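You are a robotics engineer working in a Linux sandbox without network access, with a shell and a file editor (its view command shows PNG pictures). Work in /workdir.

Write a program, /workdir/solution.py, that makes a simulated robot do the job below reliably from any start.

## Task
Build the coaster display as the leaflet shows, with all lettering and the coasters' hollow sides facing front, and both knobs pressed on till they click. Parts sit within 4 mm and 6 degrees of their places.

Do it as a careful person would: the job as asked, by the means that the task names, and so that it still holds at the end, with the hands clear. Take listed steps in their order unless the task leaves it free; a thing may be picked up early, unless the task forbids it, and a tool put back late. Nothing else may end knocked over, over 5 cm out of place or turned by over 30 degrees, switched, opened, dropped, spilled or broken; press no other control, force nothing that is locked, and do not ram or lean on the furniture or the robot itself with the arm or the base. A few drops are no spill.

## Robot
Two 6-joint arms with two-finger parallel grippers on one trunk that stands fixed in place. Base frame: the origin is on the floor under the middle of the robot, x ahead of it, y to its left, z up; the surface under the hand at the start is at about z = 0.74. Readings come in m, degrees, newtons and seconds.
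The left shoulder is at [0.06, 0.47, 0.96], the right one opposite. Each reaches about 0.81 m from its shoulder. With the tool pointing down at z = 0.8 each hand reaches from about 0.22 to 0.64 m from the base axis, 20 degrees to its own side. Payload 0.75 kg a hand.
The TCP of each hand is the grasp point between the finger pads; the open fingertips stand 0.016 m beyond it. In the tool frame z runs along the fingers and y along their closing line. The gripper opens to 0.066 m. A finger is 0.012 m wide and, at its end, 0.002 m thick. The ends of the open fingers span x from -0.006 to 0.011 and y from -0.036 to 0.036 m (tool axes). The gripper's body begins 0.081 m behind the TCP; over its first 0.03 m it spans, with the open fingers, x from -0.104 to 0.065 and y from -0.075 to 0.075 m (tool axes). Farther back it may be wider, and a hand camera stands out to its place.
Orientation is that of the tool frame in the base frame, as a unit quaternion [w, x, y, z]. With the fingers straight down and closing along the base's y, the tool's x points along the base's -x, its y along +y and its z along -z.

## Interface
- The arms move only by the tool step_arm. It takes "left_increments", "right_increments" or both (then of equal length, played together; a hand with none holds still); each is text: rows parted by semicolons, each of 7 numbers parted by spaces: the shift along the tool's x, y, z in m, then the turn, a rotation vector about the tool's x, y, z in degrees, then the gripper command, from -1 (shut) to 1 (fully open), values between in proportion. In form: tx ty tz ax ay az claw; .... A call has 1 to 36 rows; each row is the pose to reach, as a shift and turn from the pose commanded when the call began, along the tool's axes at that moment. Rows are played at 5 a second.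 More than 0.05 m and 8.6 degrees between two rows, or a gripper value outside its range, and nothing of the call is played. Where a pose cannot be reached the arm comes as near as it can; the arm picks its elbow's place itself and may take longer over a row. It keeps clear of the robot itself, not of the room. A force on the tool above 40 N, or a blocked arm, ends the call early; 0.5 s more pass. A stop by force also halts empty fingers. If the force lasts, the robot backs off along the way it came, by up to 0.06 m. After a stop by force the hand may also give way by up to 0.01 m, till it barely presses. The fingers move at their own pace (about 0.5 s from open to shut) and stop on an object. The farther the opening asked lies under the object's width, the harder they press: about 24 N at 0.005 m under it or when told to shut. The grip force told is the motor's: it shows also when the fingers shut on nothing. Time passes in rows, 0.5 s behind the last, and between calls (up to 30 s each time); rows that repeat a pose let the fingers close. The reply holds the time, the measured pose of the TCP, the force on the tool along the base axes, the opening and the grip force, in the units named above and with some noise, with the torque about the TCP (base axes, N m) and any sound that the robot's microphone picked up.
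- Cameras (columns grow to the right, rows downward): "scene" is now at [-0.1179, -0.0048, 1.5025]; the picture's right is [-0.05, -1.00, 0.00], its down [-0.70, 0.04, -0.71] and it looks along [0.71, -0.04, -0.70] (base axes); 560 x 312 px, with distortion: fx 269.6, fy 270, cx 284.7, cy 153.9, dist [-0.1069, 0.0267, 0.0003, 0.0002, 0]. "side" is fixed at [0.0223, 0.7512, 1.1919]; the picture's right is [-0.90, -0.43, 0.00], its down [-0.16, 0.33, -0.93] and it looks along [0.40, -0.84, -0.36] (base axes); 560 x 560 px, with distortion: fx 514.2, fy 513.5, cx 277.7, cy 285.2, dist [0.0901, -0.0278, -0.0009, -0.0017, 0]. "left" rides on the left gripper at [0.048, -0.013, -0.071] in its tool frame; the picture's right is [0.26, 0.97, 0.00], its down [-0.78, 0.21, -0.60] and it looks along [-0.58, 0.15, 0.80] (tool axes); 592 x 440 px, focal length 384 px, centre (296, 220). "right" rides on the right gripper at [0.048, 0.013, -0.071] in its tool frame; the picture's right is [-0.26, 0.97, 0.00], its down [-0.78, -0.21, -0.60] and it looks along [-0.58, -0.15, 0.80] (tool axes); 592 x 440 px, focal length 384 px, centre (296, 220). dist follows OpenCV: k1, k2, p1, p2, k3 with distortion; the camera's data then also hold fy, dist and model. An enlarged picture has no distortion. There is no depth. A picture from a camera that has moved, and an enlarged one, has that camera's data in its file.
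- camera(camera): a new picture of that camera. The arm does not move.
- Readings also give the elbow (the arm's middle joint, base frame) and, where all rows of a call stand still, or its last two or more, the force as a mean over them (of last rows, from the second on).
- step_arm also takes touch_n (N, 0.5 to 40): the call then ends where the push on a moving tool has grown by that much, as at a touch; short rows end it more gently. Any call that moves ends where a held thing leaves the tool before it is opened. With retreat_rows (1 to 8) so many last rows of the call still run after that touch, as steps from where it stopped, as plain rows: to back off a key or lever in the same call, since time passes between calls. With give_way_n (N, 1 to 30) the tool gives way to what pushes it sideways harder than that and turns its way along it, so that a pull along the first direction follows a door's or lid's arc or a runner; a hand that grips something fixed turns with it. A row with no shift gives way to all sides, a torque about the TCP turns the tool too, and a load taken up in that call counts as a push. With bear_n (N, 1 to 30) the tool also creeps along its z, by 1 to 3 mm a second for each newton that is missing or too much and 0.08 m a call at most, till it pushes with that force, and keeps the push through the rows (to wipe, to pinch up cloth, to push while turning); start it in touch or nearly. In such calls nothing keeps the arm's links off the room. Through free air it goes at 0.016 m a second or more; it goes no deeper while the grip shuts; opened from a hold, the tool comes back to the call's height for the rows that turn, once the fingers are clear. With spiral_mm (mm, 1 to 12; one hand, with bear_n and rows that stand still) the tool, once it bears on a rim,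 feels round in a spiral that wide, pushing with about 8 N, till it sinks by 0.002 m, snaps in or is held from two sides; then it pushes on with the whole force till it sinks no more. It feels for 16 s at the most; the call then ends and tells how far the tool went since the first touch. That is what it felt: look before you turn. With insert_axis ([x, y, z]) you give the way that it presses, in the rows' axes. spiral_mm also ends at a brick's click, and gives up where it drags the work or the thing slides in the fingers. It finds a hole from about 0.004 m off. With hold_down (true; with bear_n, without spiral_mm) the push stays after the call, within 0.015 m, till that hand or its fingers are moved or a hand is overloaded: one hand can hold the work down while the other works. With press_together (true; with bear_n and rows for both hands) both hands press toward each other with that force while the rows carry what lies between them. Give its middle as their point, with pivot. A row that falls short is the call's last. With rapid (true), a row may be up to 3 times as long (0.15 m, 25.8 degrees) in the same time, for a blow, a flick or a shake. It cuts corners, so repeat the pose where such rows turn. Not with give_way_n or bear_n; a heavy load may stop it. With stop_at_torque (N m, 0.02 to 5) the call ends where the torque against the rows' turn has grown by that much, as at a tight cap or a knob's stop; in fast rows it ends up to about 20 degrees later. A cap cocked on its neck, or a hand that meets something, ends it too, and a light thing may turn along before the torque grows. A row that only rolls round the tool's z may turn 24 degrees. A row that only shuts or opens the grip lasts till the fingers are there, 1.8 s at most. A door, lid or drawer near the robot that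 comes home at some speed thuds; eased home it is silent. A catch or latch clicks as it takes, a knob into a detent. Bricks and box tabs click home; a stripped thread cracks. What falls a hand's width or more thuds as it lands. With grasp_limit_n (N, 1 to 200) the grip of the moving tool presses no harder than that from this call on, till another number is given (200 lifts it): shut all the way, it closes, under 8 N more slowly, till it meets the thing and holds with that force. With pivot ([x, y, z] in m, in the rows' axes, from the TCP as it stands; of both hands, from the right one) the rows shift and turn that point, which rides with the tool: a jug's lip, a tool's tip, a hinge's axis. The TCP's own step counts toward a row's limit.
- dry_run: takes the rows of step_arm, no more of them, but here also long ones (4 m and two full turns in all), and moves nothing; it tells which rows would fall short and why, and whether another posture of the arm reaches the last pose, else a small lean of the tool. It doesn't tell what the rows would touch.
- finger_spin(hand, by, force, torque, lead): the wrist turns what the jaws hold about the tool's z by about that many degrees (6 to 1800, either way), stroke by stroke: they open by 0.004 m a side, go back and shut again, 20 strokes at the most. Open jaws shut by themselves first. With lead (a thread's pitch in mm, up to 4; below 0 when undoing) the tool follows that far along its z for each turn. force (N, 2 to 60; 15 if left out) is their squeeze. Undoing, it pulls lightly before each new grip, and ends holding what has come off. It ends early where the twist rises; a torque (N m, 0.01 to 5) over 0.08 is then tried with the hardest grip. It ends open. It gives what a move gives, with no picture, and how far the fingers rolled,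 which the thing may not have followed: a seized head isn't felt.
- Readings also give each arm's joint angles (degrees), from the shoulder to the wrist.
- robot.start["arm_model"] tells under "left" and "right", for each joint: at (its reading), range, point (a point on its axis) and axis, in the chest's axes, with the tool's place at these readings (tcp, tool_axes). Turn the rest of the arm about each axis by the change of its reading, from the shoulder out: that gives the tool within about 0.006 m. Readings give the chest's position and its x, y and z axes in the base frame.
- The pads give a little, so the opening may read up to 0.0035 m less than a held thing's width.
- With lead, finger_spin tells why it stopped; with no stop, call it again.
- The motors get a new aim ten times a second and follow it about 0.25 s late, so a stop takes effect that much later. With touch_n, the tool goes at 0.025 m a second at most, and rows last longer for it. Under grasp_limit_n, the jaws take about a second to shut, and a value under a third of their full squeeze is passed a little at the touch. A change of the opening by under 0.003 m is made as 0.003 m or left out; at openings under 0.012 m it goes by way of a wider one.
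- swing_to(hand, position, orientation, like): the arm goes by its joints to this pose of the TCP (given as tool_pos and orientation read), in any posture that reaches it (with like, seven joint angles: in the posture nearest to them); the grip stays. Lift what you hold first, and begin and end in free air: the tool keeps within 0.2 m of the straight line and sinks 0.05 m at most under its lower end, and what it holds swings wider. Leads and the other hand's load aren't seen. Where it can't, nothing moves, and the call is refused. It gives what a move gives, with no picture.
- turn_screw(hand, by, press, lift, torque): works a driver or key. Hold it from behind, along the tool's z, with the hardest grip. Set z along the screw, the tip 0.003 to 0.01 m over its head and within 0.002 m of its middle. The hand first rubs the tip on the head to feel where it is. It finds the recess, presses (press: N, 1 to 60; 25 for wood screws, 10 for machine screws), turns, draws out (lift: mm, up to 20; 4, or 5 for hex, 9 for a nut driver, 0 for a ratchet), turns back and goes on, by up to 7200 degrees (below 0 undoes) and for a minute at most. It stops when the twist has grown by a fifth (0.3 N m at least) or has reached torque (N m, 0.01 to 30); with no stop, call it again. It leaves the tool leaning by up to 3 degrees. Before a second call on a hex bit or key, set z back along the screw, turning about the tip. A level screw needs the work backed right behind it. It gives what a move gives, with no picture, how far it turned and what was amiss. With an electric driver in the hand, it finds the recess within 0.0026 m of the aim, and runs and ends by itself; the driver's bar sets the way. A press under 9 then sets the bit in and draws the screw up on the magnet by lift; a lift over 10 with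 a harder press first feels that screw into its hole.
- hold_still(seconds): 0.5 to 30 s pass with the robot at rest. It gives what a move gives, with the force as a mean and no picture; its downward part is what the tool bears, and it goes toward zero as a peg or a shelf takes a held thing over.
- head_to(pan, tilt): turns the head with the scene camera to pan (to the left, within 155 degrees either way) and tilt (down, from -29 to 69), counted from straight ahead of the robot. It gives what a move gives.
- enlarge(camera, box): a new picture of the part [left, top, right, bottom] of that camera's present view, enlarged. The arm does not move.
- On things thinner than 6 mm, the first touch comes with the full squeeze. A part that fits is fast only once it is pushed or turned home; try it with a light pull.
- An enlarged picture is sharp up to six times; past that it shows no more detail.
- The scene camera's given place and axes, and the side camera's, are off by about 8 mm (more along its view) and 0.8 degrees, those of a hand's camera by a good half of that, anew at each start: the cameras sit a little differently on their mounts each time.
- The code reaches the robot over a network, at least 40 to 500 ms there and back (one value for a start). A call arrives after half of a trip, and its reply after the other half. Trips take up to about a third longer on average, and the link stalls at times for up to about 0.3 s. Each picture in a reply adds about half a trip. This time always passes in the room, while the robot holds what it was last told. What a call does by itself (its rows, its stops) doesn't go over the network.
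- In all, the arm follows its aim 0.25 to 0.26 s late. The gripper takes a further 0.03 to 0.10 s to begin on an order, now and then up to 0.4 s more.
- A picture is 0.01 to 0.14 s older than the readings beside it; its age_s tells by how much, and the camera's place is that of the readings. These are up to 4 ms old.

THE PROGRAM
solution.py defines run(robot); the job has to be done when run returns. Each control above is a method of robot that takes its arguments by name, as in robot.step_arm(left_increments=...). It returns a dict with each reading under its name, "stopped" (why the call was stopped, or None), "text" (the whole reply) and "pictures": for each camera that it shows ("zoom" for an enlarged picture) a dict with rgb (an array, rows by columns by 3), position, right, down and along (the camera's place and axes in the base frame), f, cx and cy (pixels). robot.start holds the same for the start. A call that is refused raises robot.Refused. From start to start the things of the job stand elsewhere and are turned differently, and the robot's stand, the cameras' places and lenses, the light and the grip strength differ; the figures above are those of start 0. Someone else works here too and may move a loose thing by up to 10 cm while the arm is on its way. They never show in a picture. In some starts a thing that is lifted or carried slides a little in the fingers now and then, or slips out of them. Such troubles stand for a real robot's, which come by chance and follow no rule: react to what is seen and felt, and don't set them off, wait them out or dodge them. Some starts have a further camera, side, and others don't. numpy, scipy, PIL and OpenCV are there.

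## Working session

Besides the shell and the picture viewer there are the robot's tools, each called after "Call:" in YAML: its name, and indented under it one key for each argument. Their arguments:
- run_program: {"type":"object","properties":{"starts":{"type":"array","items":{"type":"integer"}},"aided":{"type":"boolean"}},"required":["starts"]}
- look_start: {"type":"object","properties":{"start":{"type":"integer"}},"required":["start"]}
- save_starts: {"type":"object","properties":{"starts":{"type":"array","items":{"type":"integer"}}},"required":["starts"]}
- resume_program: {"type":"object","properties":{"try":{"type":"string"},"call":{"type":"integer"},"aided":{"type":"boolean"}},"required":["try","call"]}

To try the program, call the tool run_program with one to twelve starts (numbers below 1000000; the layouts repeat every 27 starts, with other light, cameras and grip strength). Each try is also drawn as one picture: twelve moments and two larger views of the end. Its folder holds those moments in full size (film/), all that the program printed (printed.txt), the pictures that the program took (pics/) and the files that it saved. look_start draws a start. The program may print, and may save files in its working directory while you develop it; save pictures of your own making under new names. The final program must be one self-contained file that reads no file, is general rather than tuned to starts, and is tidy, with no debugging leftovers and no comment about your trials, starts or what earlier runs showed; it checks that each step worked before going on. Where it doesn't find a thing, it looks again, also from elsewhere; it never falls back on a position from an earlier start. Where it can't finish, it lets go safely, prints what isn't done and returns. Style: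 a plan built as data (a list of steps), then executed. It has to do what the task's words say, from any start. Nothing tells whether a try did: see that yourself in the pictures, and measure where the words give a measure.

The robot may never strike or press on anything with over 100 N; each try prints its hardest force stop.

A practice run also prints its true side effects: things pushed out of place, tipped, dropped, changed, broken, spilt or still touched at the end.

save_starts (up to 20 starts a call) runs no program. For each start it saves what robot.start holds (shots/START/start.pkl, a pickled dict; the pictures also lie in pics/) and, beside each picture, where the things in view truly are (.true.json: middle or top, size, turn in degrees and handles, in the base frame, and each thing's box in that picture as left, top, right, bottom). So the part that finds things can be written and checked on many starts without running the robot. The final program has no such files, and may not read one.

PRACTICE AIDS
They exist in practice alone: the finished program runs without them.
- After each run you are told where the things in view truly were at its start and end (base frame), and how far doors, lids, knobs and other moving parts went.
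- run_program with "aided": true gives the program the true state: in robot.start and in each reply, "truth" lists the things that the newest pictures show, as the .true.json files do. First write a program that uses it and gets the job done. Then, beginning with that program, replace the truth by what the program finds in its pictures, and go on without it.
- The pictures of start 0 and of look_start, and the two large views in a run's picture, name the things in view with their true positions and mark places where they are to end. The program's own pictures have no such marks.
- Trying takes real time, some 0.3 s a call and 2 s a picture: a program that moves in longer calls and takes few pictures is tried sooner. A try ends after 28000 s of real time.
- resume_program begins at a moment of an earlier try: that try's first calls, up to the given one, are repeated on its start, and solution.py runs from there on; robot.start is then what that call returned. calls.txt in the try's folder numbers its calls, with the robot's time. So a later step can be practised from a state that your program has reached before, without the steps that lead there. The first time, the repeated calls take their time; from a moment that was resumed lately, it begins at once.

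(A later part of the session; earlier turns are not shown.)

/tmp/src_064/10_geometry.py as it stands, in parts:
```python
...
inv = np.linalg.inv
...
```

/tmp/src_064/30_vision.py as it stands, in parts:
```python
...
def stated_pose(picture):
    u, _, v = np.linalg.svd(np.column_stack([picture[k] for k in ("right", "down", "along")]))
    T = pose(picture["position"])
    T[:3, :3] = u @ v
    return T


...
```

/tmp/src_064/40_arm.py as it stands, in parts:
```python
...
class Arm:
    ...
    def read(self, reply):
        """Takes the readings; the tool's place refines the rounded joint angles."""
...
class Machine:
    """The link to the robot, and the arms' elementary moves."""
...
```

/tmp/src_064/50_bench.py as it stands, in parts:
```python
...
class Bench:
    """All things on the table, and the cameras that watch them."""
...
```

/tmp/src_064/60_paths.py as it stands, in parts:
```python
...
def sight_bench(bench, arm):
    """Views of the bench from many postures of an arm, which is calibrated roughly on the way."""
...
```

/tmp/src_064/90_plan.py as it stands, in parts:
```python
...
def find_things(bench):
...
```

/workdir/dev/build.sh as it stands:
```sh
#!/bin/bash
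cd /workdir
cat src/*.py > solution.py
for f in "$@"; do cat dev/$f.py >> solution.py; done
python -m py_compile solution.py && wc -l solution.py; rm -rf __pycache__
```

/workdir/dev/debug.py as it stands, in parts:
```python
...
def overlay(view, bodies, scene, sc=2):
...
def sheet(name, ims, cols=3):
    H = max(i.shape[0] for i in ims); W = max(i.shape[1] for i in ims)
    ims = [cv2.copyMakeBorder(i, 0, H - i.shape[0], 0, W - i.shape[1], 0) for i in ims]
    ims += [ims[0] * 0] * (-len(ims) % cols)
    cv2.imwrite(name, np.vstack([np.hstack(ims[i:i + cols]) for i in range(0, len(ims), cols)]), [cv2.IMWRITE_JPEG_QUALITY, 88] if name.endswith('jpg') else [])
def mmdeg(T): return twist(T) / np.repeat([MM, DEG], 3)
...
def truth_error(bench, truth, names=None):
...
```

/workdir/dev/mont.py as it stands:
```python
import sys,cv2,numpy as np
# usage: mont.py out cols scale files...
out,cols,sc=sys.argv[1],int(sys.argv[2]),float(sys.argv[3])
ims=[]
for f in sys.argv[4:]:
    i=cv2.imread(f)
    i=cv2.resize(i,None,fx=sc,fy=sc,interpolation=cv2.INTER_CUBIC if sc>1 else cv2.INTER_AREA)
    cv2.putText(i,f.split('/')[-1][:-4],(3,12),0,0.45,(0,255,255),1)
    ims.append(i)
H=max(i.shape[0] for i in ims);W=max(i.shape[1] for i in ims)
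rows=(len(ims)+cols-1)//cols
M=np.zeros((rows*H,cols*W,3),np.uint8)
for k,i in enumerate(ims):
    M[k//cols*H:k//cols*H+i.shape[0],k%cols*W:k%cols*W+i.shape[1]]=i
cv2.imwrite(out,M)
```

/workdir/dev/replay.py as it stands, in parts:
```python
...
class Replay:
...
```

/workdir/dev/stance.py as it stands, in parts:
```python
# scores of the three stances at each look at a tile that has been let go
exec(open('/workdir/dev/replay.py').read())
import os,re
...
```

Call:
run_program:
  starts: [3036,3037,3038,3039,3040,3041,3042,3043,3044,3045,3046,3047]

```text
start 3036: the program ran to its end; ended at 1200 s after 863 calls; force stops 0; side effects: none; picture: runs/064_start3036/film.png
truly, at the start (base frame, m): terrazzo display plinth middle [0.499, 0.016, 0.777], turned -90.0 degrees; slotted oak riser middle [0.36, 0.034, 0.771], turned -84.0 degrees; purple display coaster middle [0.387, -0.304, 0.8], turned -90.0 degrees; blue display coaster middle [0.549, -0.288, 0.8], turned -90.0 degrees; green display coaster middle [0.279, -0.304, 0.8], turned -90.0 degrees; yellow display coaster middle [0.441, -0.288, 0.8], turned -90.0 degrees; orange display coaster middle [0.333, -0.288, 0.8], turned -90.0 degrees; red display coaster middle [0.495, -0.304, 0.8], turned -90.0 degrees; sign post middle [0.529, 0.356, 0.852], turned -90.0 degrees; sign post middle [0.529, 0.286, 0.852], turned -90.0 degrees; header sign middle [0.294, 0.016, 0.769], turned -90.0 degrees; black price tile middle [0.349, 0.321, 0.774], turned -90.0 degrees; white price tile middle [0.289, 0.321, 0.774], turned -90.0 degrees; post knob middle [0.456, 0.365, 0.762], turned -63.0 degrees; post knob middle [0.449, 0.248, 0.762], turned 21.0 degrees; coaster display work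 board middle [0.414, 0.016, 0.753], turned -90.0 degrees
truly, at the end (base frame, m): terrazzo display plinth middle [0.368, 0.009, 0.777], turned -92.0 degrees; slotted oak riser middle [0.405, 0.008, 0.813], turned 88.0 degrees; purple display coaster middle [0.409, 0.111, 0.868], turned -93.0 degrees; blue display coaster middle [0.405, 0.006, 0.868], turned -93.0 degrees; green display coaster middle [0.401, -0.096, 0.868], turned -93.0 degrees; yellow display coaster middle [0.36, 0.116, 0.823], turned -92.0 degrees; orange display coaster middle [0.356, 0.012, 0.823], turned -93.0 degrees; red display coaster middle [0.352, -0.094, 0.823], turned -92.0 degrees; sign post middle [0.412, 0.187, 0.871], turned 170.0 degrees; sign post middle [0.398, -0.172, 0.871], turned -142.0 degrees; header sign middle [0.405, 0.008, 0.943], turned -92.0 degrees; black price tile middle [0.322, 0.064, 0.8], turned -92.0 degrees; white price tile middle [0.318, -0.042, 0.8], turned -92.0 degrees; post knob middle [0.412, 0.188, 0.977], turned -105.0 degrees; post knob middle [0.398, -0.172, 0.977], turned 30.0 degrees
The display is built.

start 3037: the program ran to its end; ended at 1305 s after 932 calls; force stops 0; side effects: none; picture: runs/064_start3037/film.png
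truly, at the start (base frame, m): terrazzo display plinth middle [0.527, -0.026, 0.777], turned -90.0 degrees; slotted oak riser middle [0.402, -0.025, 0.771], turned -90.0 degrees; purple display coaster middle [0.413, -0.345, 0.8], turned -90.0 degrees; blue display coaster middle [0.576, -0.33, 0.8], turned -90.0 degrees; green display coaster middle [0.305, -0.345, 0.8], turned -90.0 degrees; yellow display coaster middle [0.468, -0.329, 0.8], turned -90.0 degrees; orange display coaster middle [0.36, -0.329, 0.8], turned -90.0 degrees; red display coaster middle [0.521, -0.346, 0.8], turned -90.0 degrees; sign post middle [0.559, 0.314, 0.852], turned -90.0 degrees; sign post middle [0.559, 0.244, 0.852], turned -90.0 degrees; header sign middle [0.322, -0.025, 0.769], turned -90.0 degrees; black price tile middle [0.379, 0.28, 0.774], turned -90.0 degrees; white price tile middle [0.319, 0.28, 0.774], turned -90.0 degrees; post knob middle [0.457, 0.37, 0.762], turned -103.0 degrees; post knob middle [0.459, 0.204, 0.762], turned -167.0 degrees; coaster display work board middle [0.442, -0.025, 0.753], turned -90.0 degrees
truly, at the end (base frame, m): terrazzo display plinth middle [0.363, -0.015, 0.777], turned -89.0 degrees; slotted oak riser middle [0.4, -0.015, 0.813], turned -89.0 degrees; purple display coaster middle [0.399, 0.093, 0.868], turned -89.0 degrees; blue display coaster middle [0.4, -0.017, 0.868], turned -89.0 degrees; green display coaster middle [0.402, -0.118, 0.868], turned -89.0 degrees; yellow display coaster middle [0.349, 0.093, 0.823], turned -89.0 degrees; orange display coaster middle [0.351, -0.013, 0.823], turned -89.0 degrees; red display coaster middle [0.353, -0.119, 0.823], turned -89.0 degrees; sign post middle [0.397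, 0.165, 0.871], turned -170.0 degrees; sign post middle [0.403, -0.195, 0.871], turned -148.0 degrees; header sign middle [0.401, -0.015, 0.943], turned -89.0 degrees; black price tile middle [0.315, 0.037, 0.8], turned -89.0 degrees; white price tile middle [0.316, -0.069, 0.8], turned -89.0 degrees; post knob middle [0.397, 0.165, 0.977], turned -58.0 degrees; post knob middle [0.402, -0.195, 0.977], turned -30.0 degrees
The display is built.

start 3038: the program ran to its end; ended at 1479 s after 910 calls; force stops 0; side effects: none; picture: runs/064_start3038/film.png
truly, at the start (base frame, m): terrazzo display plinth middle [0.541, -0.011, 0.777], turned 83.0 degrees; slotted oak riser middle [0.421, -0.041, 0.771], turned -91.0 degrees; purple display coaster middle [0.43, -0.361, 0.8], turned -91.0 degrees; blue display coaster middle [0.592, -0.347, 0.8], turned -91.0 degrees; green display coaster middle [0.322, -0.359, 0.8], turned -91.0 degrees; yellow display coaster middle [0.484, -0.345, 0.8], turned -91.0 degrees; orange display coaster middle [0.376, -0.344, 0.8], turned -91.0 degrees; red display coaster middle [0.538, -0.362, 0.8], turned -91.0 degrees; sign post middle [0.58, 0.297, 0.852], turned -91.0 degrees; sign post middle [0.579, 0.227, 0.852], turned -91.0 degrees; header sign middle [0.365, -0.04, 0.769], turned -95.0 degrees; black price tile middle [0.4, 0.265, 0.774], turned -91.0 degrees; white price tile middle [0.34, 0.265, 0.774], turned -91.0 degrees; post knob middle [0.475, 0.313, 0.762], turned 6.0 degrees; post knob middle [0.489, 0.229, 0.762], turned -91.0 degrees; coaster display work board middle [0.461, -0.041, 0.753], turned -91.0 degrees
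truly, at the end (base frame, m): terrazzo display plinth middle [0.368, -0.003, 0.777], turned 90.0 degrees; slotted oak riser middle [0.331, -0.003, 0.813], turned -90.0 degrees; purple display coaster middle [0.332, -0.112, 0.868], turned 90.0 degrees; blue display coaster middle [0.332, -0.001, 0.868], turned 90.0 degrees; green display coaster middle [0.332, 0.106, 0.868], turned 90.0 degrees; yellow display coaster middle [0.381, -0.107, 0.823], turned 90.0 degrees; orange display coaster middle [0.38, -0.001, 0.823], turned 90.0 degrees; red display coaster middle [0.38, 0.105, 0.823], turned 91.0 degrees; sign post middle [0.331, 0.176, 0.871], turned -112.0 degrees; sign post middle [0.332, -0.184, 0.871], turned 156.0 degrees; header sign middle [0.332, -0.003, 0.943], turned 90.0 degrees; black price tile middle [0.416, -0.057, 0.8], turned 90.0 degrees; white price tile middle [0.416, 0.05, 0.8], turned 90.0 degrees; post knob middle [0.331, 0.176, 0.977], turned 90.0 degrees; post knob middle [0.332, -0.183, 0.977], turned 145.0 degrees
The display is built.

start 3039: the program ran to its end; ended at 1502 s after 904 calls; force stops 0; side effects: none; picture: runs/064_start3039/film.png
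truly, at the start (base frame, m): terrazzo display plinth middle [0.49, -0.026, 0.777], turned -89.0 degrees; slotted oak riser middle [0.365, -0.028, 0.771], turned -89.0 degrees; purple display coaster middle [0.383, -0.348, 0.8], turned -89.0 degrees; blue display coaster middle [0.545, -0.329, 0.8], turned -89.0 degrees; green display coaster middle [0.275, -0.35, 0.8], turned -89.0 degrees; yellow display coaster middle [0.437, -0.331, 0.8], turned -89.0 degrees; orange display coaster middle [0.329, -0.333, 0.8], turned -89.0 degrees; red display coaster middle [0.491, -0.346, 0.8], turned -89.0 degrees; sign post middle [0.515, 0.314, 0.852], turned -89.0 degrees; sign post middle [0.516, 0.244, 0.852], turned -89.0 degrees; header sign middle [0.285, -0.029, 0.769], turned -89.0 degrees; black price tile middle [0.336, 0.277, 0.774], turned -89.0 degrees; white price tile middle [0.276, 0.276, 0.774], turned -89.0 degrees; post knob middle [0.412, 0.288, 0.762], turned -62.0 degrees; post knob middle [0.426, 0.243, 0.762], turned -89.0 degrees; coaster display work board middle [0.405, -0.027, 0.753], turned -89.0 degrees
truly, at the end (base frame, m): terrazzo display plinth middle [0.352, -0.012, 0.777], turned -83.0 degrees; slotted oak riser middle [0.389, -0.007, 0.813], turned -83.0 degrees; purple display coaster middle [0.377, 0.099, 0.868], turned -83.0 degrees; blue display coaster middle [0.39, -0.009, 0.868], turned -84.0 degrees; green display coaster middle [0.401, -0.11, 0.868], turned -83.0 degrees; yellow display coaster middle [0.327, 0.095, 0.823], turned -83.0 degrees; orange display coaster middle [0.34, -0.011, 0.823], turned -83.0 degrees; red display coaster middle [0.353, -0.121, 0.823], turned -83.0 degrees; sign post middle [0.368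, 0.171, 0.871], turned 115.0 degrees; sign post middle [0.41, -0.186, 0.871], turned -142.0 degrees; header sign middle [0.389, -0.008, 0.943], turned -83.0 degrees; black price tile middle [0.299, 0.035, 0.8], turned -83.0 degrees; white price tile middle [0.311, -0.071, 0.8], turned -83.0 degrees; post knob middle [0.368, 0.171, 0.977], turned -141.0 degrees; post knob middle [0.41, -0.186, 0.977], turned 6.0 degrees
The display is built.

start 3040: the program ran to its end; ended at 1914 s after 1026 calls; force stops 0; side effects: none; picture: runs/064_start3040/film.png
truly, at the start (base frame, m): terrazzo display plinth middle [0.559, -0.076, 0.777], turned -91.0 degrees; slotted oak riser middle [0.434, -0.074, 0.771], turned -91.0 degrees; purple display coaster middle [0.444, -0.395, 0.8], turned -91.0 degrees; blue display coaster middle [0.606, -0.38, 0.8], turned -91.0 degrees; green display coaster middle [0.336, -0.393, 0.8], turned -91.0 degrees; yellow display coaster middle [0.498, -0.379, 0.8], turned -91.0 degrees; orange display coaster middle [0.39, -0.378, 0.8], turned -91.0 degrees; red display coaster middle [0.552, -0.396, 0.8], turned -91.0 degrees; sign post middle [0.593, 0.264, 0.852], turned -91.0 degrees; sign post middle [0.592, 0.194, 0.852], turned -91.0 degrees; header sign middle [0.309, -0.026, 0.769], turned -92.0 degrees; black price tile middle [0.413, 0.231, 0.774], turned -91.0 degrees; white price tile middle [0.353, 0.232, 0.774], turned -91.0 degrees; post knob middle [0.518, 0.275, 0.762], turned -6.0 degrees; post knob middle [0.502, 0.176, 0.762], turned 118.0 degrees; coaster display work board middle [0.474, -0.075, 0.753], turned -91.0 degrees
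truly, at the end (base frame, m): terrazzo display plinth middle [0.382, -0.046, 0.777], turned -88.0 degrees; slotted oak riser middle [0.42, -0.045, 0.813], turned -88.0 degrees; purple display coaster middle [0.417, 0.063, 0.868], turned -89.0 degrees; blue display coaster middle [0.419, -0.048, 0.868], turned -88.0 degrees; green display coaster middle [0.423, -0.15, 0.868], turned -88.0 degrees; yellow display coaster middle [0.367, 0.062, 0.823], turned -88.0 degrees; orange display coaster middle [0.37, -0.044, 0.823], turned -89.0 degrees; red display coaster middle [0.374, -0.155, 0.823], turned -88.0 degrees; sign post middle [0.414, 0.135, 0.871], turned -126.0 degrees; sign post middle [0.424, -0.225, 0.871], turned -111.0 degrees; header sign middle [0.42, -0.045, 0.943], turned -88.0 degrees; black price tile middle [0.333, 0.005, 0.8], turned -88.0 degrees; white price tile middle [0.336, -0.101, 0.8], turned -89.0 degrees; post knob middle [0.415, 0.134, 0.977], turned -163.0 degrees; post knob middle [0.424, -0.225, 0.977], turned -85.0 degrees
Trouble: a move ended early: stopped in row 26 (left hand): the held thing left the tool; the commanded pose is now the measured one.
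The display is built.

start 3041: the program ran to its end; ended at 2112 s after 1077 calls; force stops 0; side effects: none; picture: runs/064_start3041/film.png
truly, at the start (base frame, m): terrazzo display plinth middle [0.544, -0.055, 0.777], turned -89.0 degrees; slotted oak riser middle [0.419, -0.057, 0.771], turned -89.0 degrees; purple display coaster middle [0.437, -0.377, 0.8], turned -89.0 degrees; blue display coaster middle [0.598, -0.358, 0.8], turned -89.0 degrees; green display coaster middle [0.329, -0.378, 0.8], turned -89.0 degrees; yellow display coaster middle [0.49, -0.36, 0.8], turned -89.0 degrees; orange display coaster middle [0.382, -0.362, 0.8], turned -89.0 degrees; red display coaster middle [0.545, -0.375, 0.8], turned -89.0 degrees; sign post middle [0.569, 0.285, 0.852], turned -89.0 degrees; sign post middle [0.57, 0.215, 0.852], turned -89.0 degrees; header sign middle [0.339, -0.058, 0.769], turned -89.0 degrees; black price tile middle [0.389, 0.248, 0.774], turned -89.0 degrees; white price tile middle [0.329, 0.247, 0.774], turned -89.0 degrees; post knob middle [0.478, 0.263, 0.762], turned -138.0 degrees; post knob middle [0.48, 0.214, 0.762], turned -89.0 degrees; coaster display work board middle [0.459, -0.056, 0.753], turned -89.0 degrees
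truly, at the end (base frame, m): terrazzo display plinth middle [0.373, -0.026, 0.777], turned -87.0 degrees; slotted oak riser middle [0.41, -0.024, 0.813], turned -87.0 degrees; purple display coaster middle [0.406, 0.081, 0.868], turned -88.0 degrees; blue display coaster middle [0.41, -0.024, 0.868], turned -87.0 degrees; green display coaster middle [0.415, -0.127, 0.868], turned -88.0 degrees; yellow display coaster middle [0.357, 0.077, 0.823], turned -87.0 degrees; orange display coaster middle [0.361, -0.024, 0.823], turned -87.0 degrees; red display coaster middle [0.366, -0.132, 0.823], turned -88.0 degrees; sign post middle [0.402, 0.156, 0.871], turned -170.0 degrees; sign post middle [0.418, -0.204, 0.871], turned -147.0 degrees; header sign middle [0.41, -0.024, 0.943], turned -88.0 degrees; black price tile middle [0.323, 0.025, 0.8], turned -87.0 degrees; white price tile middle [0.328, -0.081, 0.8], turned -87.0 degrees; post knob middle [0.402, 0.156, 0.977], turned 118.0 degrees; post knob middle [0.418, -0.204, 0.977], turned 108.0 degrees
Trouble: a move ended early: stopped in row 5 (left hand): the held thing left the tool; the commanded pose is now the measured one.
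Trouble: a move ended early: stopped in row 4 (left hand): the held thing left the tool; the commanded pose is now the measured one.
The display is built.

start 3042: the program ran to its end; ended at 1331 s after 899 calls; force stops 0; side effects: none; picture: runs/064_start3042/film.png
truly, at the start (base frame, m): terrazzo display plinth middle [0.555, 0.055, 0.777], turned -91.0 degrees; slotted oak riser middle [0.43, 0.058, 0.771], turned -91.0 degrees; purple display coaster middle [0.436, -0.262, 0.8], turned -91.0 degrees; blue display coaster middle [0.598, -0.25, 0.8], turned -91.0 degrees; green display coaster middle [0.328, -0.26, 0.8], turned -91.0 degrees; yellow display coaster middle [0.49, -0.248, 0.8], turned -91.0 degrees; orange display coaster middle [0.382, -0.245, 0.8], turned -91.0 degrees; red display coaster middle [0.543, -0.265, 0.8], turned -91.0 degrees; sign post middle [0.593, 0.394, 0.852], turned -91.0 degrees; sign post middle [0.591, 0.324, 0.852], turned -91.0 degrees; header sign middle [0.35, 0.06, 0.769], turned -91.0 degrees; black price tile middle [0.412, 0.363, 0.774], turned -91.0 degrees; white price tile middle [0.352, 0.365, 0.774], turned -91.0 degrees; post knob middle [0.502, 0.412, 0.762], turned 93.0 degrees; post knob middle [0.493, 0.306, 0.762], turned 27.0 degrees; coaster display work board middle [0.47, 0.057, 0.753], turned -91.0 degrees
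truly, at the end (base frame, m): terrazzo display plinth middle [0.377, 0.028, 0.777], turned -93.0 degrees; slotted oak riser middle [0.414, 0.027, 0.813], turned -93.0 degrees; purple display coaster middle [0.419, 0.135, 0.868], turned -93.0 degrees; blue display coaster middle [0.414, 0.025, 0.868], turned -93.0 degrees; green display coaster middle [0.408, -0.077, 0.868], turned -93.0 degrees; yellow display coaster middle [0.37, 0.136, 0.823], turned -92.0 degrees; orange display coaster middle [0.365, 0.025, 0.823], turned -93.0 degrees; red display coaster middle [0.36, -0.075, 0.823], turned -93.0 degrees; sign post middle [0.422, 0.206, 0.871], turned -180.0 degrees; sign post middle [0.405, -0.154, 0.871], turned 167.0 degrees; header sign middle [0.414, 0.026, 0.943], turned -93.0 degrees; black price tile middle [0.331, 0.082, 0.8], turned -93.0 degrees; white price tile middle [0.326, -0.024, 0.8], turned -93.0 degrees; post knob middle [0.422, 0.206, 0.977], turned -28.0 degrees; post knob middle [0.406, -0.154, 0.977], turned 64.0 degrees
The display is built.

start 3043: the program ran to its end; ended at 1692 s after 946 calls; force stops 0; side effects: none; picture: runs/064_start3043/film.png
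truly, at the start (base frame, m): terrazzo display plinth middle [0.533, -0.039, 0.777], turned -91.0 degrees; slotted oak riser middle [0.41, -0.106, 0.771], turned -88.0 degrees; purple display coaster middle [0.416, -0.357, 0.8], turned -91.0 degrees; blue display coaster middle [0.578, -0.344, 0.8], turned -91.0 degrees; green display coaster middle [0.308, -0.355, 0.8], turned -91.0 degrees; yellow display coaster middle [0.47, -0.342, 0.8], turned -91.0 degrees; orange display coaster middle [0.362, -0.34, 0.8], turned -91.0 degrees; red display coaster middle [0.524, -0.359, 0.8], turned -91.0 degrees; sign post middle [0.569, 0.3, 0.852], turned -91.0 degrees; sign post middle [0.567, 0.23, 0.852], turned -91.0 degrees; header sign middle [0.324, 0.002, 0.769], turned 100.0 degrees; black price tile middle [0.388, 0.268, 0.774], turned -91.0 degrees; white price tile middle [0.328, 0.269, 0.774], turned -91.0 degrees; post knob middle [0.465, 0.358, 0.762], turned -174.0 degrees; post knob middle [0.479, 0.206, 0.762], turned -60.0 degrees; coaster display work board middle [0.448, -0.038, 0.753], turned -91.0 degrees
truly, at the end (base frame, m): terrazzo display plinth middle [0.363, -0.004, 0.777], turned -89.0 degrees; slotted oak riser middle [0.4, -0.003, 0.813], turned 91.0 degrees; purple display coaster middle [0.399, 0.103, 0.868], turned -89.0 degrees; blue display coaster middle [0.401, -0.004, 0.868], turned -89.0 degrees; green display coaster middle [0.402, -0.108, 0.868], turned -89.0 degrees; yellow display coaster middle [0.35, 0.099, 0.823], turned -89.0 degrees; orange display coaster middle [0.351, -0.003, 0.823], turned -90.0 degrees; red display coaster middle [0.352, -0.108, 0.823], turned -90.0 degrees; sign post middle [0.398, 0.176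, 0.871], turned -170.0 degrees; sign post middle [0.402, -0.184, 0.871], turned -169.0 degrees; header sign middle [0.4, -0.004, 0.943], turned -89.0 degrees; black price tile middle [0.314, 0.048, 0.8], turned -90.0 degrees; white price tile middle [0.316, -0.058, 0.8], turned -89.0 degrees; post knob middle [0.398, 0.176, 0.977], turned -104.0 degrees; post knob middle [0.402, -0.184, 0.977], turned 115.0 degrees
The display is built.

start 3044: the program ran to its end; ended at 455 s after 252 calls; force stops 0; side effects: none; picture: runs/064_start3044/film.png
truly, at the start (base frame, m): terrazzo display plinth middle [0.505, 0.013, 0.777], turned -90.0 degrees; slotted oak riser middle [0.38, 0.012, 0.771], turned -90.0 degrees; purple display coaster middle [0.394, -0.308, 0.8], turned -90.0 degrees; blue display coaster middle [0.556, -0.291, 0.8], turned -90.0 degrees; green display coaster middle [0.286, -0.308, 0.8], turned -90.0 degrees; yellow display coaster middle [0.448, -0.291, 0.8], turned -90.0 degrees; orange display coaster middle [0.34, -0.292, 0.8], turned -90.0 degrees; red display coaster middle [0.502, -0.307, 0.8], turned -90.0 degrees; sign post middle [0.533, 0.353, 0.852], turned -90.0 degrees; sign post middle [0.533, 0.283, 0.852], turned -90.0 degrees; header sign middle [0.311, 0.001, 0.769], turned 89.0 degrees; black price tile middle [0.353, 0.317, 0.774], turned -90.0 degrees; white price tile middle [0.293, 0.317, 0.774], turned -90.0 degrees; post knob middle [0.452, 0.409, 0.762], turned -139.0 degrees; post knob middle [0.463, 0.256, 0.762], turned 27.0 degrees; coaster display work board middle [0.42, 0.012, 0.753], turned -90.0 degrees
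truly, at the end (base frame, m): terrazzo display plinth middle [0.505, 0.013, 0.777], turned -90.0 degrees; slotted oak riser middle [0.38, 0.012, 0.771], turned -90.0 degrees; purple display coaster middle [0.394, -0.308, 0.8], turned -90.0 degrees; blue display coaster middle [0.556, -0.291, 0.8], turned -90.0 degrees; green display coaster middle [0.286, -0.308, 0.8], turned -90.0 degrees; yellow display coaster middle [0.448, -0.291, 0.8], turned -90.0 degrees; orange display coaster middle [0.34, -0.292, 0.8], turned -90.0 degrees; red display coaster middle [0.502, -0.307, 0.8], turned -90.0 degrees; sign post middle [0.533, 0.353, 0.852], turned -90.0 degrees; sign post middle [0.533, 0.283, 0.852], turned -90.0 degrees; header sign middle [0.311, 0.001, 0.769], turned 89.0 degrees; black price tile middle [0.353, 0.317, 0.774], turned -90.0 degrees; white price tile middle [0.293, 0.317, 0.774], turned -90.0 degrees; post knob middle [0.452, 0.409, 0.762], turned -139.0 degrees; post knob middle [0.463, 0.256, 0.762], turned 27.0 degrees
Trouble: the left hand camera did not see the bench well enough.
Trouble: the left hand camera did not see the bench well enough.
Trouble: the left hand camera did not see the bench well enough.
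Trouble: the left hand camera did not see the bench well enough.
Trouble: the left hand camera did not see the bench well enough.
Trouble: the left hand camera did not see the bench well enough.
Not done: calibrate 
Not done: locate knob 1, knob 2
Not done: set aside riser, sign, knob 1, knob 2
Not done: draw plinth near 
Not done: mount riser
Not done: mount post 1, post 2
Not done: mount black tile, white tile
Not done: mount purple coaster, blue coaster, green coaster
Not done: mount yellow coaster, orange coaster, red coaster
Not done: mount sign
Not done: mount knob 1, knob 2
Not done: inspect

start 3045: the program ran to its end; ended at 1643 s after 1064 calls; force stops 0; side effects: none; picture: runs/064_start3045/film.png
truly, at the start (base frame, m): terrazzo display plinth middle [0.567, 0.012, 0.773], turned -91.0 degrees; slotted oak riser middle [0.363, -0.065, 0.771], turned 94.0 degrees; purple display coaster middle [0.388, -0.322, 0.8], turned -90.0 degrees; blue display coaster middle [0.55, -0.306, 0.8], turned -90.0 degrees; green display coaster middle [0.28, -0.322, 0.8], turned -90.0 degrees; yellow display coaster middle [0.442, -0.306, 0.8], turned -90.0 degrees; orange display coaster middle [0.334, -0.306, 0.8], turned -90.0 degrees; red display coaster middle [0.496, -0.322, 0.8], turned -90.0 degrees; sign post middle [0.531, 0.338, 0.852], turned -90.0 degrees; sign post middle [0.531, 0.268, 0.852], turned -90.0 degrees; header sign middle [0.295, -0.002, 0.769], turned -90.0 degrees; black price tile middle [0.351, 0.303, 0.774], turned -90.0 degrees; white price tile middle [0.291, 0.303, 0.774], turned -90.0 degrees; post knob middle [0.461, 0.349, 0.762], turned 28.0 degrees; post knob middle [0.449, 0.197, 0.762], turned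 -17.0 degrees; coaster display work board middle [0.415, -0.002, 0.753], turned -90.0 degrees
truly, at the end (base frame, m): terrazzo display plinth middle [0.369, 0.014, 0.777], turned -90.0 degrees; slotted oak riser middle [0.406, 0.014, 0.813], turned 90.0 degrees; purple display coaster middle [0.406, 0.121, 0.868], turned -91.0 degrees; blue display coaster middle [0.406, 0.014, 0.868], turned -90.0 degrees; green display coaster middle [0.407, -0.089, 0.868], turned -90.0 degrees; yellow display coaster middle [0.358, 0.121, 0.823], turned -90.0 degrees; orange display coaster middle [0.357, 0.011, 0.823], turned -90.0 degrees; red display coaster middle [0.357, -0.089, 0.823], turned -90.0 degrees; sign post middle [0.407, 0.194, 0.871], turned 170.0 degrees; sign post middle [0.406, -0.166, 0.871], turned 168.0 degrees; header sign middle [0.407, 0.014, 0.943], turned -90.0 degrees; black price tile middle [0.322, 0.067, 0.8], turned -90.0 degrees; white price tile middle [0.321, -0.039, 0.8], turned -90.0 degrees; post knob middle [0.407, 0.194, 0.977], turned -72.0 degrees; post knob middle [0.406, -0.166, 0.977], turned 19.0 degrees
The display is built.

start 3046: the program ran to its end; ended at 1668 s after 1013 calls; force stops 0; side effects: none; picture: runs/064_start3046/film.png
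truly, at the start (base frame, m): terrazzo display plinth middle [0.555, -0.078, 0.777], turned -92.0 degrees; slotted oak riser middle [0.43, -0.073, 0.771], turned -92.0 degrees; purple display coaster middle [0.43, -0.393, 0.8], turned -92.0 degrees; blue display coaster middle [0.593, -0.383, 0.8], turned -92.0 degrees; green display coaster middle [0.322, -0.389, 0.8], turned -92.0 degrees; yellow display coaster middle [0.485, -0.379, 0.8], turned -92.0 degrees; orange display coaster middle [0.377, -0.375, 0.8], turned -92.0 degrees; red display coaster middle [0.538, -0.397, 0.8], turned -92.0 degrees; sign post middle [0.598, 0.261, 0.852], turned -92.0 degrees; sign post middle [0.595, 0.191, 0.852], turned -92.0 degrees; header sign middle [0.343, 0.004, 0.769], turned -105.0 degrees; black price tile middle [0.417, 0.233, 0.774], turned -92.0 degrees; white price tile middle [0.357, 0.235, 0.774], turned -92.0 degrees; post knob middle [0.482, 0.37, 0.753], turned -60.0 degrees; post knob middle [0.489, 0.168, 0.762], turned 67.0 degrees; coaster display work board middle [0.47, -0.074, 0.753], turned -92.0 degrees
truly, at the end (base frame, m): terrazzo display plinth middle [0.38, -0.042, 0.777], turned -89.0 degrees; slotted oak riser middle [0.418, -0.042, 0.813], turned -89.0 degrees; purple display coaster middle [0.417, 0.064, 0.868], turned -89.0 degrees; blue display coaster middle [0.418, -0.045, 0.868], turned -89.0 degrees; green display coaster middle [0.419, -0.146, 0.868], turned -89.0 degrees; yellow display coaster middle [0.367, 0.066, 0.823], turned -89.0 degrees; orange display coaster middle [0.368, -0.042, 0.823], turned -89.0 degrees; red display coaster middle [0.37, -0.146, 0.823], turned -89.0 degrees; sign post middle [0.415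, 0.138, 0.871], turned -121.0 degrees; sign post middle [0.419, -0.222, 0.871], turned -105.0 degrees; header sign middle [0.417, -0.042, 0.943], turned -89.0 degrees; black price tile middle [0.332, 0.01, 0.8], turned -89.0 degrees; white price tile middle [0.333, -0.096, 0.8], turned -89.0 degrees; post knob middle [0.415, 0.138, 0.977], turned 47.0 degrees; post knob middle [0.419, -0.222, 0.977], turned -115.0 degrees
The display is built.

start 3047: the program ran to its end; ended at 1327 s after 901 calls; force stops 0; side effects: none; picture: runs/064_start3047/film.png
truly, at the start (base frame, m): terrazzo display plinth middle [0.491, -0.026, 0.777], turned -90.0 degrees; slotted oak riser middle [0.366, -0.025, 0.771], turned -90.0 degrees; purple display coaster middle [0.377, -0.345, 0.8], turned -90.0 degrees; blue display coaster middle [0.539, -0.33, 0.8], turned -90.0 degrees; green display coaster middle [0.269, -0.344, 0.8], turned -90.0 degrees; yellow display coaster middle [0.431, -0.329, 0.8], turned -90.0 degrees; orange display coaster middle [0.323, -0.328, 0.8], turned -90.0 degrees; red display coaster middle [0.485, -0.346, 0.8], turned -90.0 degrees; sign post middle [0.524, 0.314, 0.852], turned -90.0 degrees; sign post middle [0.524, 0.244, 0.852], turned -90.0 degrees; header sign middle [0.285, -0.011, 0.769], turned 80.0 degrees; black price tile middle [0.344, 0.28, 0.774], turned -90.0 degrees; white price tile middle [0.284, 0.281, 0.774], turned -90.0 degrees; post knob middle [0.427, 0.297, 0.762], turned 93.0 degrees; post knob middle [0.414, 0.237, 0.762], turned 17.0 degrees; coaster display work board middle [0.406, -0.025, 0.753], turned -90.0 degrees
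truly, at the end (base frame, m): terrazzo display plinth middle [0.363, -0.014, 0.777], turned -86.0 degrees; slotted oak riser middle [0.4, -0.01, 0.813], turned -86.0 degrees; purple display coaster middle [0.393, 0.093, 0.868], turned -86.0 degrees; blue display coaster middle [0.4, -0.01, 0.868], turned -86.0 degrees; green display coaster middle [0.407, -0.113, 0.868], turned -86.0 degrees; yellow display coaster middle [0.344, 0.089, 0.823], turned -86.0 degrees; orange display coaster middle [0.351, -0.012, 0.823], turned -86.0 degrees; red display coaster middle [0.358, -0.117, 0.823], turned -86.0 degrees; sign post middle [0.387, 0.168, 0.871], turned -175.0 degrees; sign post middle [0.412, -0.191, 0.871], turned -157.0 degrees; header sign middle [0.4, -0.011, 0.943], turned -86.0 degrees; black price tile middle [0.311, 0.035, 0.8], turned -86.0 degrees; white price tile middle [0.319, -0.07, 0.8], turned -86.0 degrees; post knob middle [0.387, 0.168, 0.977], turned -21.0 degrees; post knob middle [0.412, -0.191, 0.977], turned -139.0 degrees
The display is built.
```

```bash
cd /workdir; sed -n 104,162p src/60_paths.py; ls runs/064_start3044/pics | grep -v json | tr '\n' ' ' | cut -c1-1500
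```

```text
def viewpoints(bench, arm, point, box, count):
    """Joint angles, unlike one another, from which the hand camera sees about that point.

    The camera stays in a box, whose y is counted toward the arm's own side.
    """
    target = point + RANDOM.uniform(-1, 1, (3000, 3)) * [0.05, 0.08, 0]
    eye = RANDOM.uniform(*box, (3000, 3)) * [1, SIDES[arm.side], 1]
    along = unit(target - eye)
    right = unit(np.cross(RANDOM.normal(size=(3000, 3)), along))
    cameras = pose(eye)
    cameras[:, :3, :3] = np.stack([right, np.cross(along, right), along], -1)
    q = arm.solve(cameras @ pose(turn=-X * 12 * DEG) @ inv(arm.mount))
    q = q[(joint_room(q) > 5 * DEG) & (arm.tool(q)[:, 2, 2] < -0.25)]
    q = q[Space(bench, arm).gaps(q) > 0.039]
    if len(q) < count:
        raise Failed(f"the {arm.side} hand camera cannot get a view")
    weights = np.array([3, 2, 2, 1, 1.5, 0.7])
    chosen = [q[norm((q - arm.q) * weights).argmin()]]
    while len(chosen) < count:
        chosen.append(q[norm((q[:, None] - chosen) * weights).min(1).argmax()])
    tour = [chosen.pop(0)]
    while chosen:
        tour.append(chosen.pop(norm(np.array(chosen) - tour[-1]).argmin()))
    return tour


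def sight_bench(bench, arm):
    """Views of the bench from many postures of an arm, which is calibrated roughly on the way."""
    things, shots = list(bench.things.values()), []
    box = [0.26, -0.05, 0.96], [0.58, 0.36, 1.12]
    for q in viewpoints(bench, arm, bench["plinth"].middle + Y * SIDES[arm.side] * 0.05, box, 12):
        travel(bench, arm, q)
        view = bench.hand_view(arm)
        reach = 9 if len(shots) < 3 else 3
        turns = grid(span(reach, 0.5), span(reach, 0.5), span(reach * 0.7, 2)) * DEG
        motion, _ = sweep([view], things, bench.scene(), view.T @ pose(turn=turns) @ inv(view.T), 3)
        view.T = inv(motion) @ view.T
        for pixels in (14, 6):
            covariance = fit([view], things, bench.scene(), [Free([view], view.T, 15, 3)], pixels)
        if agreement([view], bench["plinth"], bench.scene()) > 0.45:
            view.covariance, view.q = covariance, arm.q
            shots.append(view)
            arm.calibrate(shots)
    travel(bench, arm, HOME)
    if len(shots) < 6:
        raise Failed(f"the {arm.side} hand camera did not see the bench well enough")
    return shots


def calibrate(bench):
    """Finds the errors of the arms and of the head camera, in one fit to many pictures."""
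    shots = {arm: sight_bench(bench, arm) for arm in bench.arms}
    views, overview = [view for some in shots.values() for view in some], bench.overview()
    for reach in (5, 4):
        frees = [Free([view], view.T, 5, 1) for view in views]
        bench.adjust(views + overview, [*frees, Free(overview, overview[0].T, 5, 0.5)], reach)
    bench.head = overview[0].T
    for arm in bench.arms:
        arm.calibrate(shots[arm])
000_left.png 000_right.png 000_scene.png 000_side.png 005_scene.png 006_zoom.png 007_zoom.png 008_zoom.png 009_zoom.png 010_zoom.png 011_zoom.png 012_zoom.png 013_zoom.png 016_left.png 018_left.png 021_left.png 023_left.png 026_left.png 029_left.png 032_left.png 034_left.png 038_left.png 041_left.png 043_left.png 046_left.png 051_zoom.png 052_zoom.png 053_zoom.png 055_zoom.png 056_zoom.png 057_zoom.png 058_zoom.png 059_zoom.png 060_zoom.png 061_zoom.png 062_zoom.png 064_zoom.png 066_left.png 069_left.png 071_left.png 074_left.png 076_left.png 079_left.png 082_left.png 086_left.png 088_left.png 091_left.png 094_left.png 096_left.png 101_zoom.png 102_zoom.png 103_zoom.png 104_zoom.png 105_zoom.png 107_zoom.png 108_zoom.png 109_zoom.png 110_zoom.png 111_zoom.png 112_zoom.png 113_zoom.png 115_left.png 117_left.png 120_left.png 122_left.png 124_left.png 127_left.png 129_left.png 133_left.png 135_left.png 137_left.png 140_left.png 142_left.png 147_zoom.png 148_zoom.png 149_zoom.png 150_zoom.png 151_zoom.png 152_zoom.png 153_zoom.png 154_zoom.png 155_zoom.png 156_zoom.png 157_zoom.png 158_zoom.png 161_left.png 163_left.png 165_left.png 167_left.png 170_left.png 172_left.png 174_left.png 176_left.png 180_left.png 182_left.png 184_left.png 187_left.png 191_zoom.png 192_zoom.png 193_zoom.png 194_zoom.png 195_zoom.png 197_zoom.png 198_zoom.png 199_zoom.png 200_zoom.png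 201_zoom.png 202_zoom.png 203_zoom.png 205_left.png 207_left.png 209_left.png 212_left.png 214_left.png 216_left.png 21
```

```bash
cd /workdir; P=runs/064_start3044/pics; python dev/mont.py dev/a.png 4 0.7 $P/016_left.png $P/018_left.png $P/021_left.png $P/023_left.png $P/026_left.png $P/029_left.png $P/032_left.png $P/034_left.png $P/038_left.png $P/041_left.png $P/000_right.png $P/006_zoom.png
```

```text
(no output)
```

View /workdir/dev/a.png

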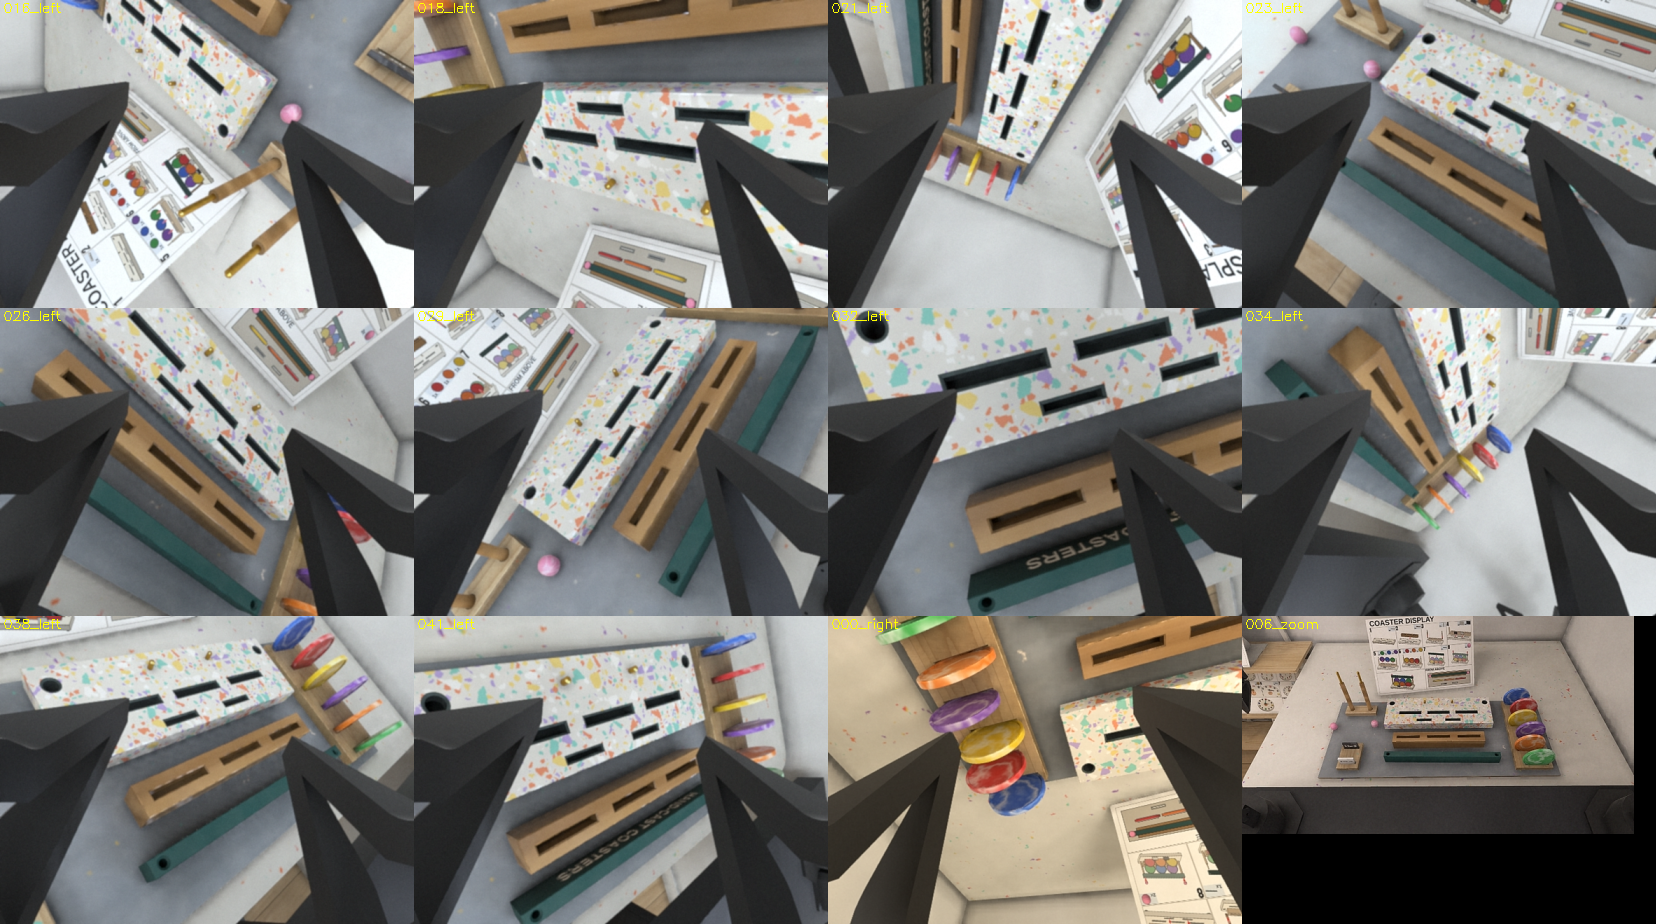

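```bash
cd /workdir; printf '\ndel PLAN[2:]\nTRIES = 2\n' > dev/t12.py; dev/build.sh debug t3 t12
```

```text
2592 solution.py
```

Call:
run_program:
  starts: [3044]
  aided: true

```text
start 3044: the program ran to its end; ended at 161 s after 92 calls; force stops 0; side effects: none; picture: runs/065_start3044/film.png
truly, at the start (base frame, m): terrazzo display plinth middle [0.505, 0.013, 0.777], turned -90.0 degrees; slotted oak riser middle [0.38, 0.012, 0.771], turned -90.0 degrees; purple display coaster middle [0.394, -0.308, 0.8], turned -90.0 degrees; blue display coaster middle [0.556, -0.291, 0.8], turned -90.0 degrees; green display coaster middle [0.286, -0.308, 0.8], turned -90.0 degrees; yellow display coaster middle [0.448, -0.291, 0.8], turned -90.0 degrees; orange display coaster middle [0.34, -0.292, 0.8], turned -90.0 degrees; red display coaster middle [0.502, -0.307, 0.8], turned -90.0 degrees; sign post middle [0.533, 0.353, 0.852], turned -90.0 degrees; sign post middle [0.533, 0.283, 0.852], turned -90.0 degrees; header sign middle [0.311, 0.001, 0.769], turned 89.0 degrees; black price tile middle [0.353, 0.317, 0.774], turned -90.0 degrees; white price tile middle [0.293, 0.317, 0.774], turned -90.0 degrees; post knob middle [0.452, 0.409, 0.762], turned -139.0 degrees; post knob middle [0.463, 0.256, 0.762], turned 27.0 degrees; coaster display work board middle [0.42, 0.012, 0.753], turned -90.0 degrees
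truly, at the end (base frame, m): terrazzo display plinth middle [0.505, 0.013, 0.777], turned -90.0 degrees; slotted oak riser middle [0.38, 0.012, 0.771], turned -90.0 degrees; purple display coaster middle [0.394, -0.308, 0.8], turned -90.0 degrees; blue display coaster middle [0.556, -0.291, 0.8], turned -90.0 degrees; green display coaster middle [0.286, -0.308, 0.8], turned -90.0 degrees; yellow display coaster middle [0.448, -0.291, 0.8], turned -90.0 degrees; orange display coaster middle [0.34, -0.292, 0.8], turned -90.0 degrees; red display coaster middle [0.502, -0.307, 0.8], turned -90.0 degrees; sign post middle [0.533, 0.353, 0.852], turned -90.0 degrees; sign post middle [0.533, 0.283, 0.852], turned -90.0 degrees; header sign middle [0.311, 0.001, 0.769], turned 89.0 degrees; black price tile middle [0.353, 0.317, 0.774], turned -90.0 degrees; white price tile middle [0.293, 0.317, 0.774], turned -90.0 degrees; post knob middle [0.452, 0.409, 0.762], turned -139.0 degrees; post knob middle [0.463, 0.256, 0.762], turned 27.0 degrees
Trouble: the left hand camera did not see the bench well enough. 38 | Trouble: the left hand camera did not see the bench well enough. 78 | UNDONE calibrate ()
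```

```bash
cd /workdir; cat > dev/x.py <<'E'
exec(open('/workdir/dev/replay.py').read())
R=Replay('065_start3044'); b=Bench(Machine(R)); find_things(b)
print(truth_error(b,R.start['truth'])); print('board',mmdeg(b['board'].T),'plinth',mmdeg(b['plinth'].T)); print('head',mmdeg(inv(stated_pose(b.lens))@b.head))
ims=[]; old=agreement; oldv=b.hand_view; T0=[]
def hv(arm,**k):
    v=oldv(arm,**k); T0.append(v.T); return v
b.hand_view=hv
def ag(views,body,scene):
    r=old(views,body,scene); print('%.2f'%r, mmdeg(inv(T0[-1])@views[0].T), 'white',views[0].white); ims.append(overlay(views[0],b.things.values(),scene,1)); return r
agreement=ag
try: sight_bench(b,b.arms[0])
except Exception as e: print(repr(e))
sheet('/workdir/dev/a.png',[cv2.resize(i,None,fx=.8,fy=.8,interpolation=cv2.INTER_AREA) for i in ims[:8]],4)
E
python dev/x.py
```

```text
purple(-0 -0 -0) blueco(-0 -1 -0) greenc(-0 -0 -0) yellow(-0 -1 -0) orange(-0 -0 -0) redcoa(-0 -1 -0) blackt(2 0 0) whitet(2 0 0) post1(2 -1 -0) post2(2 -1 -0) riser(0 1 0) sign(1 1 0) plinth(1 -1 5) knob1(2 -1 0) knob2(3 -1 0)
board [407.65   2.23 749.    -0.     0.     0.45] plinth [493.39   3.34 790.85  -0.     0.01   0.47]
head [ 0.78  3.53  2.77  0.71 -0.35  0.33]
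0.83 [  3.7  -19.02 -14.68  -1.5   -0.83   4.94] white [217.3  220.89 219.76]
0.84 [-0.81 -1.08  3.07  0.46  0.12  0.28] white [217.3  220.89 219.76]
0.98 [ 12.12 -12.28  -2.26  -0.83  -0.22   0.3 ] white [217.3  220.89 219.76]
0.85 [-0.72  4.93 -0.   -0.4   0.63 -0.61] white [217.3  220.89 219.76]
0.00 [-0.  0.  0.  3.  3.  2.] white [217.3  220.89 219.76]
0.00 [ 0. -0.  0.  3.  3.  2.] white [217.3  220.89 219.76]
0.00 [-0.  0.  0.  3.  3.  2.] white [217.3  220.89 219.76]
0.00 [-0.  0. -0.  3.  3.  2.] white [217.3  220.89 219.76]
0.00 [ 0. -0. -0.  3.  3.  2.] white [217.3  220.89 219.76]
0.00 [ 0.  0. -0.  3.  3.  2.] white [217.3  220.89 219.76]
0.00 [ 0. -0.  0.  3.  3.  2.] white [217.3  220.89 219.76]
0.00 [ 0.  0. -0.  3.  3.  2.] white [217.3  220.89 219.76]
Failed('the left hand camera did not see the bench well enough')
```

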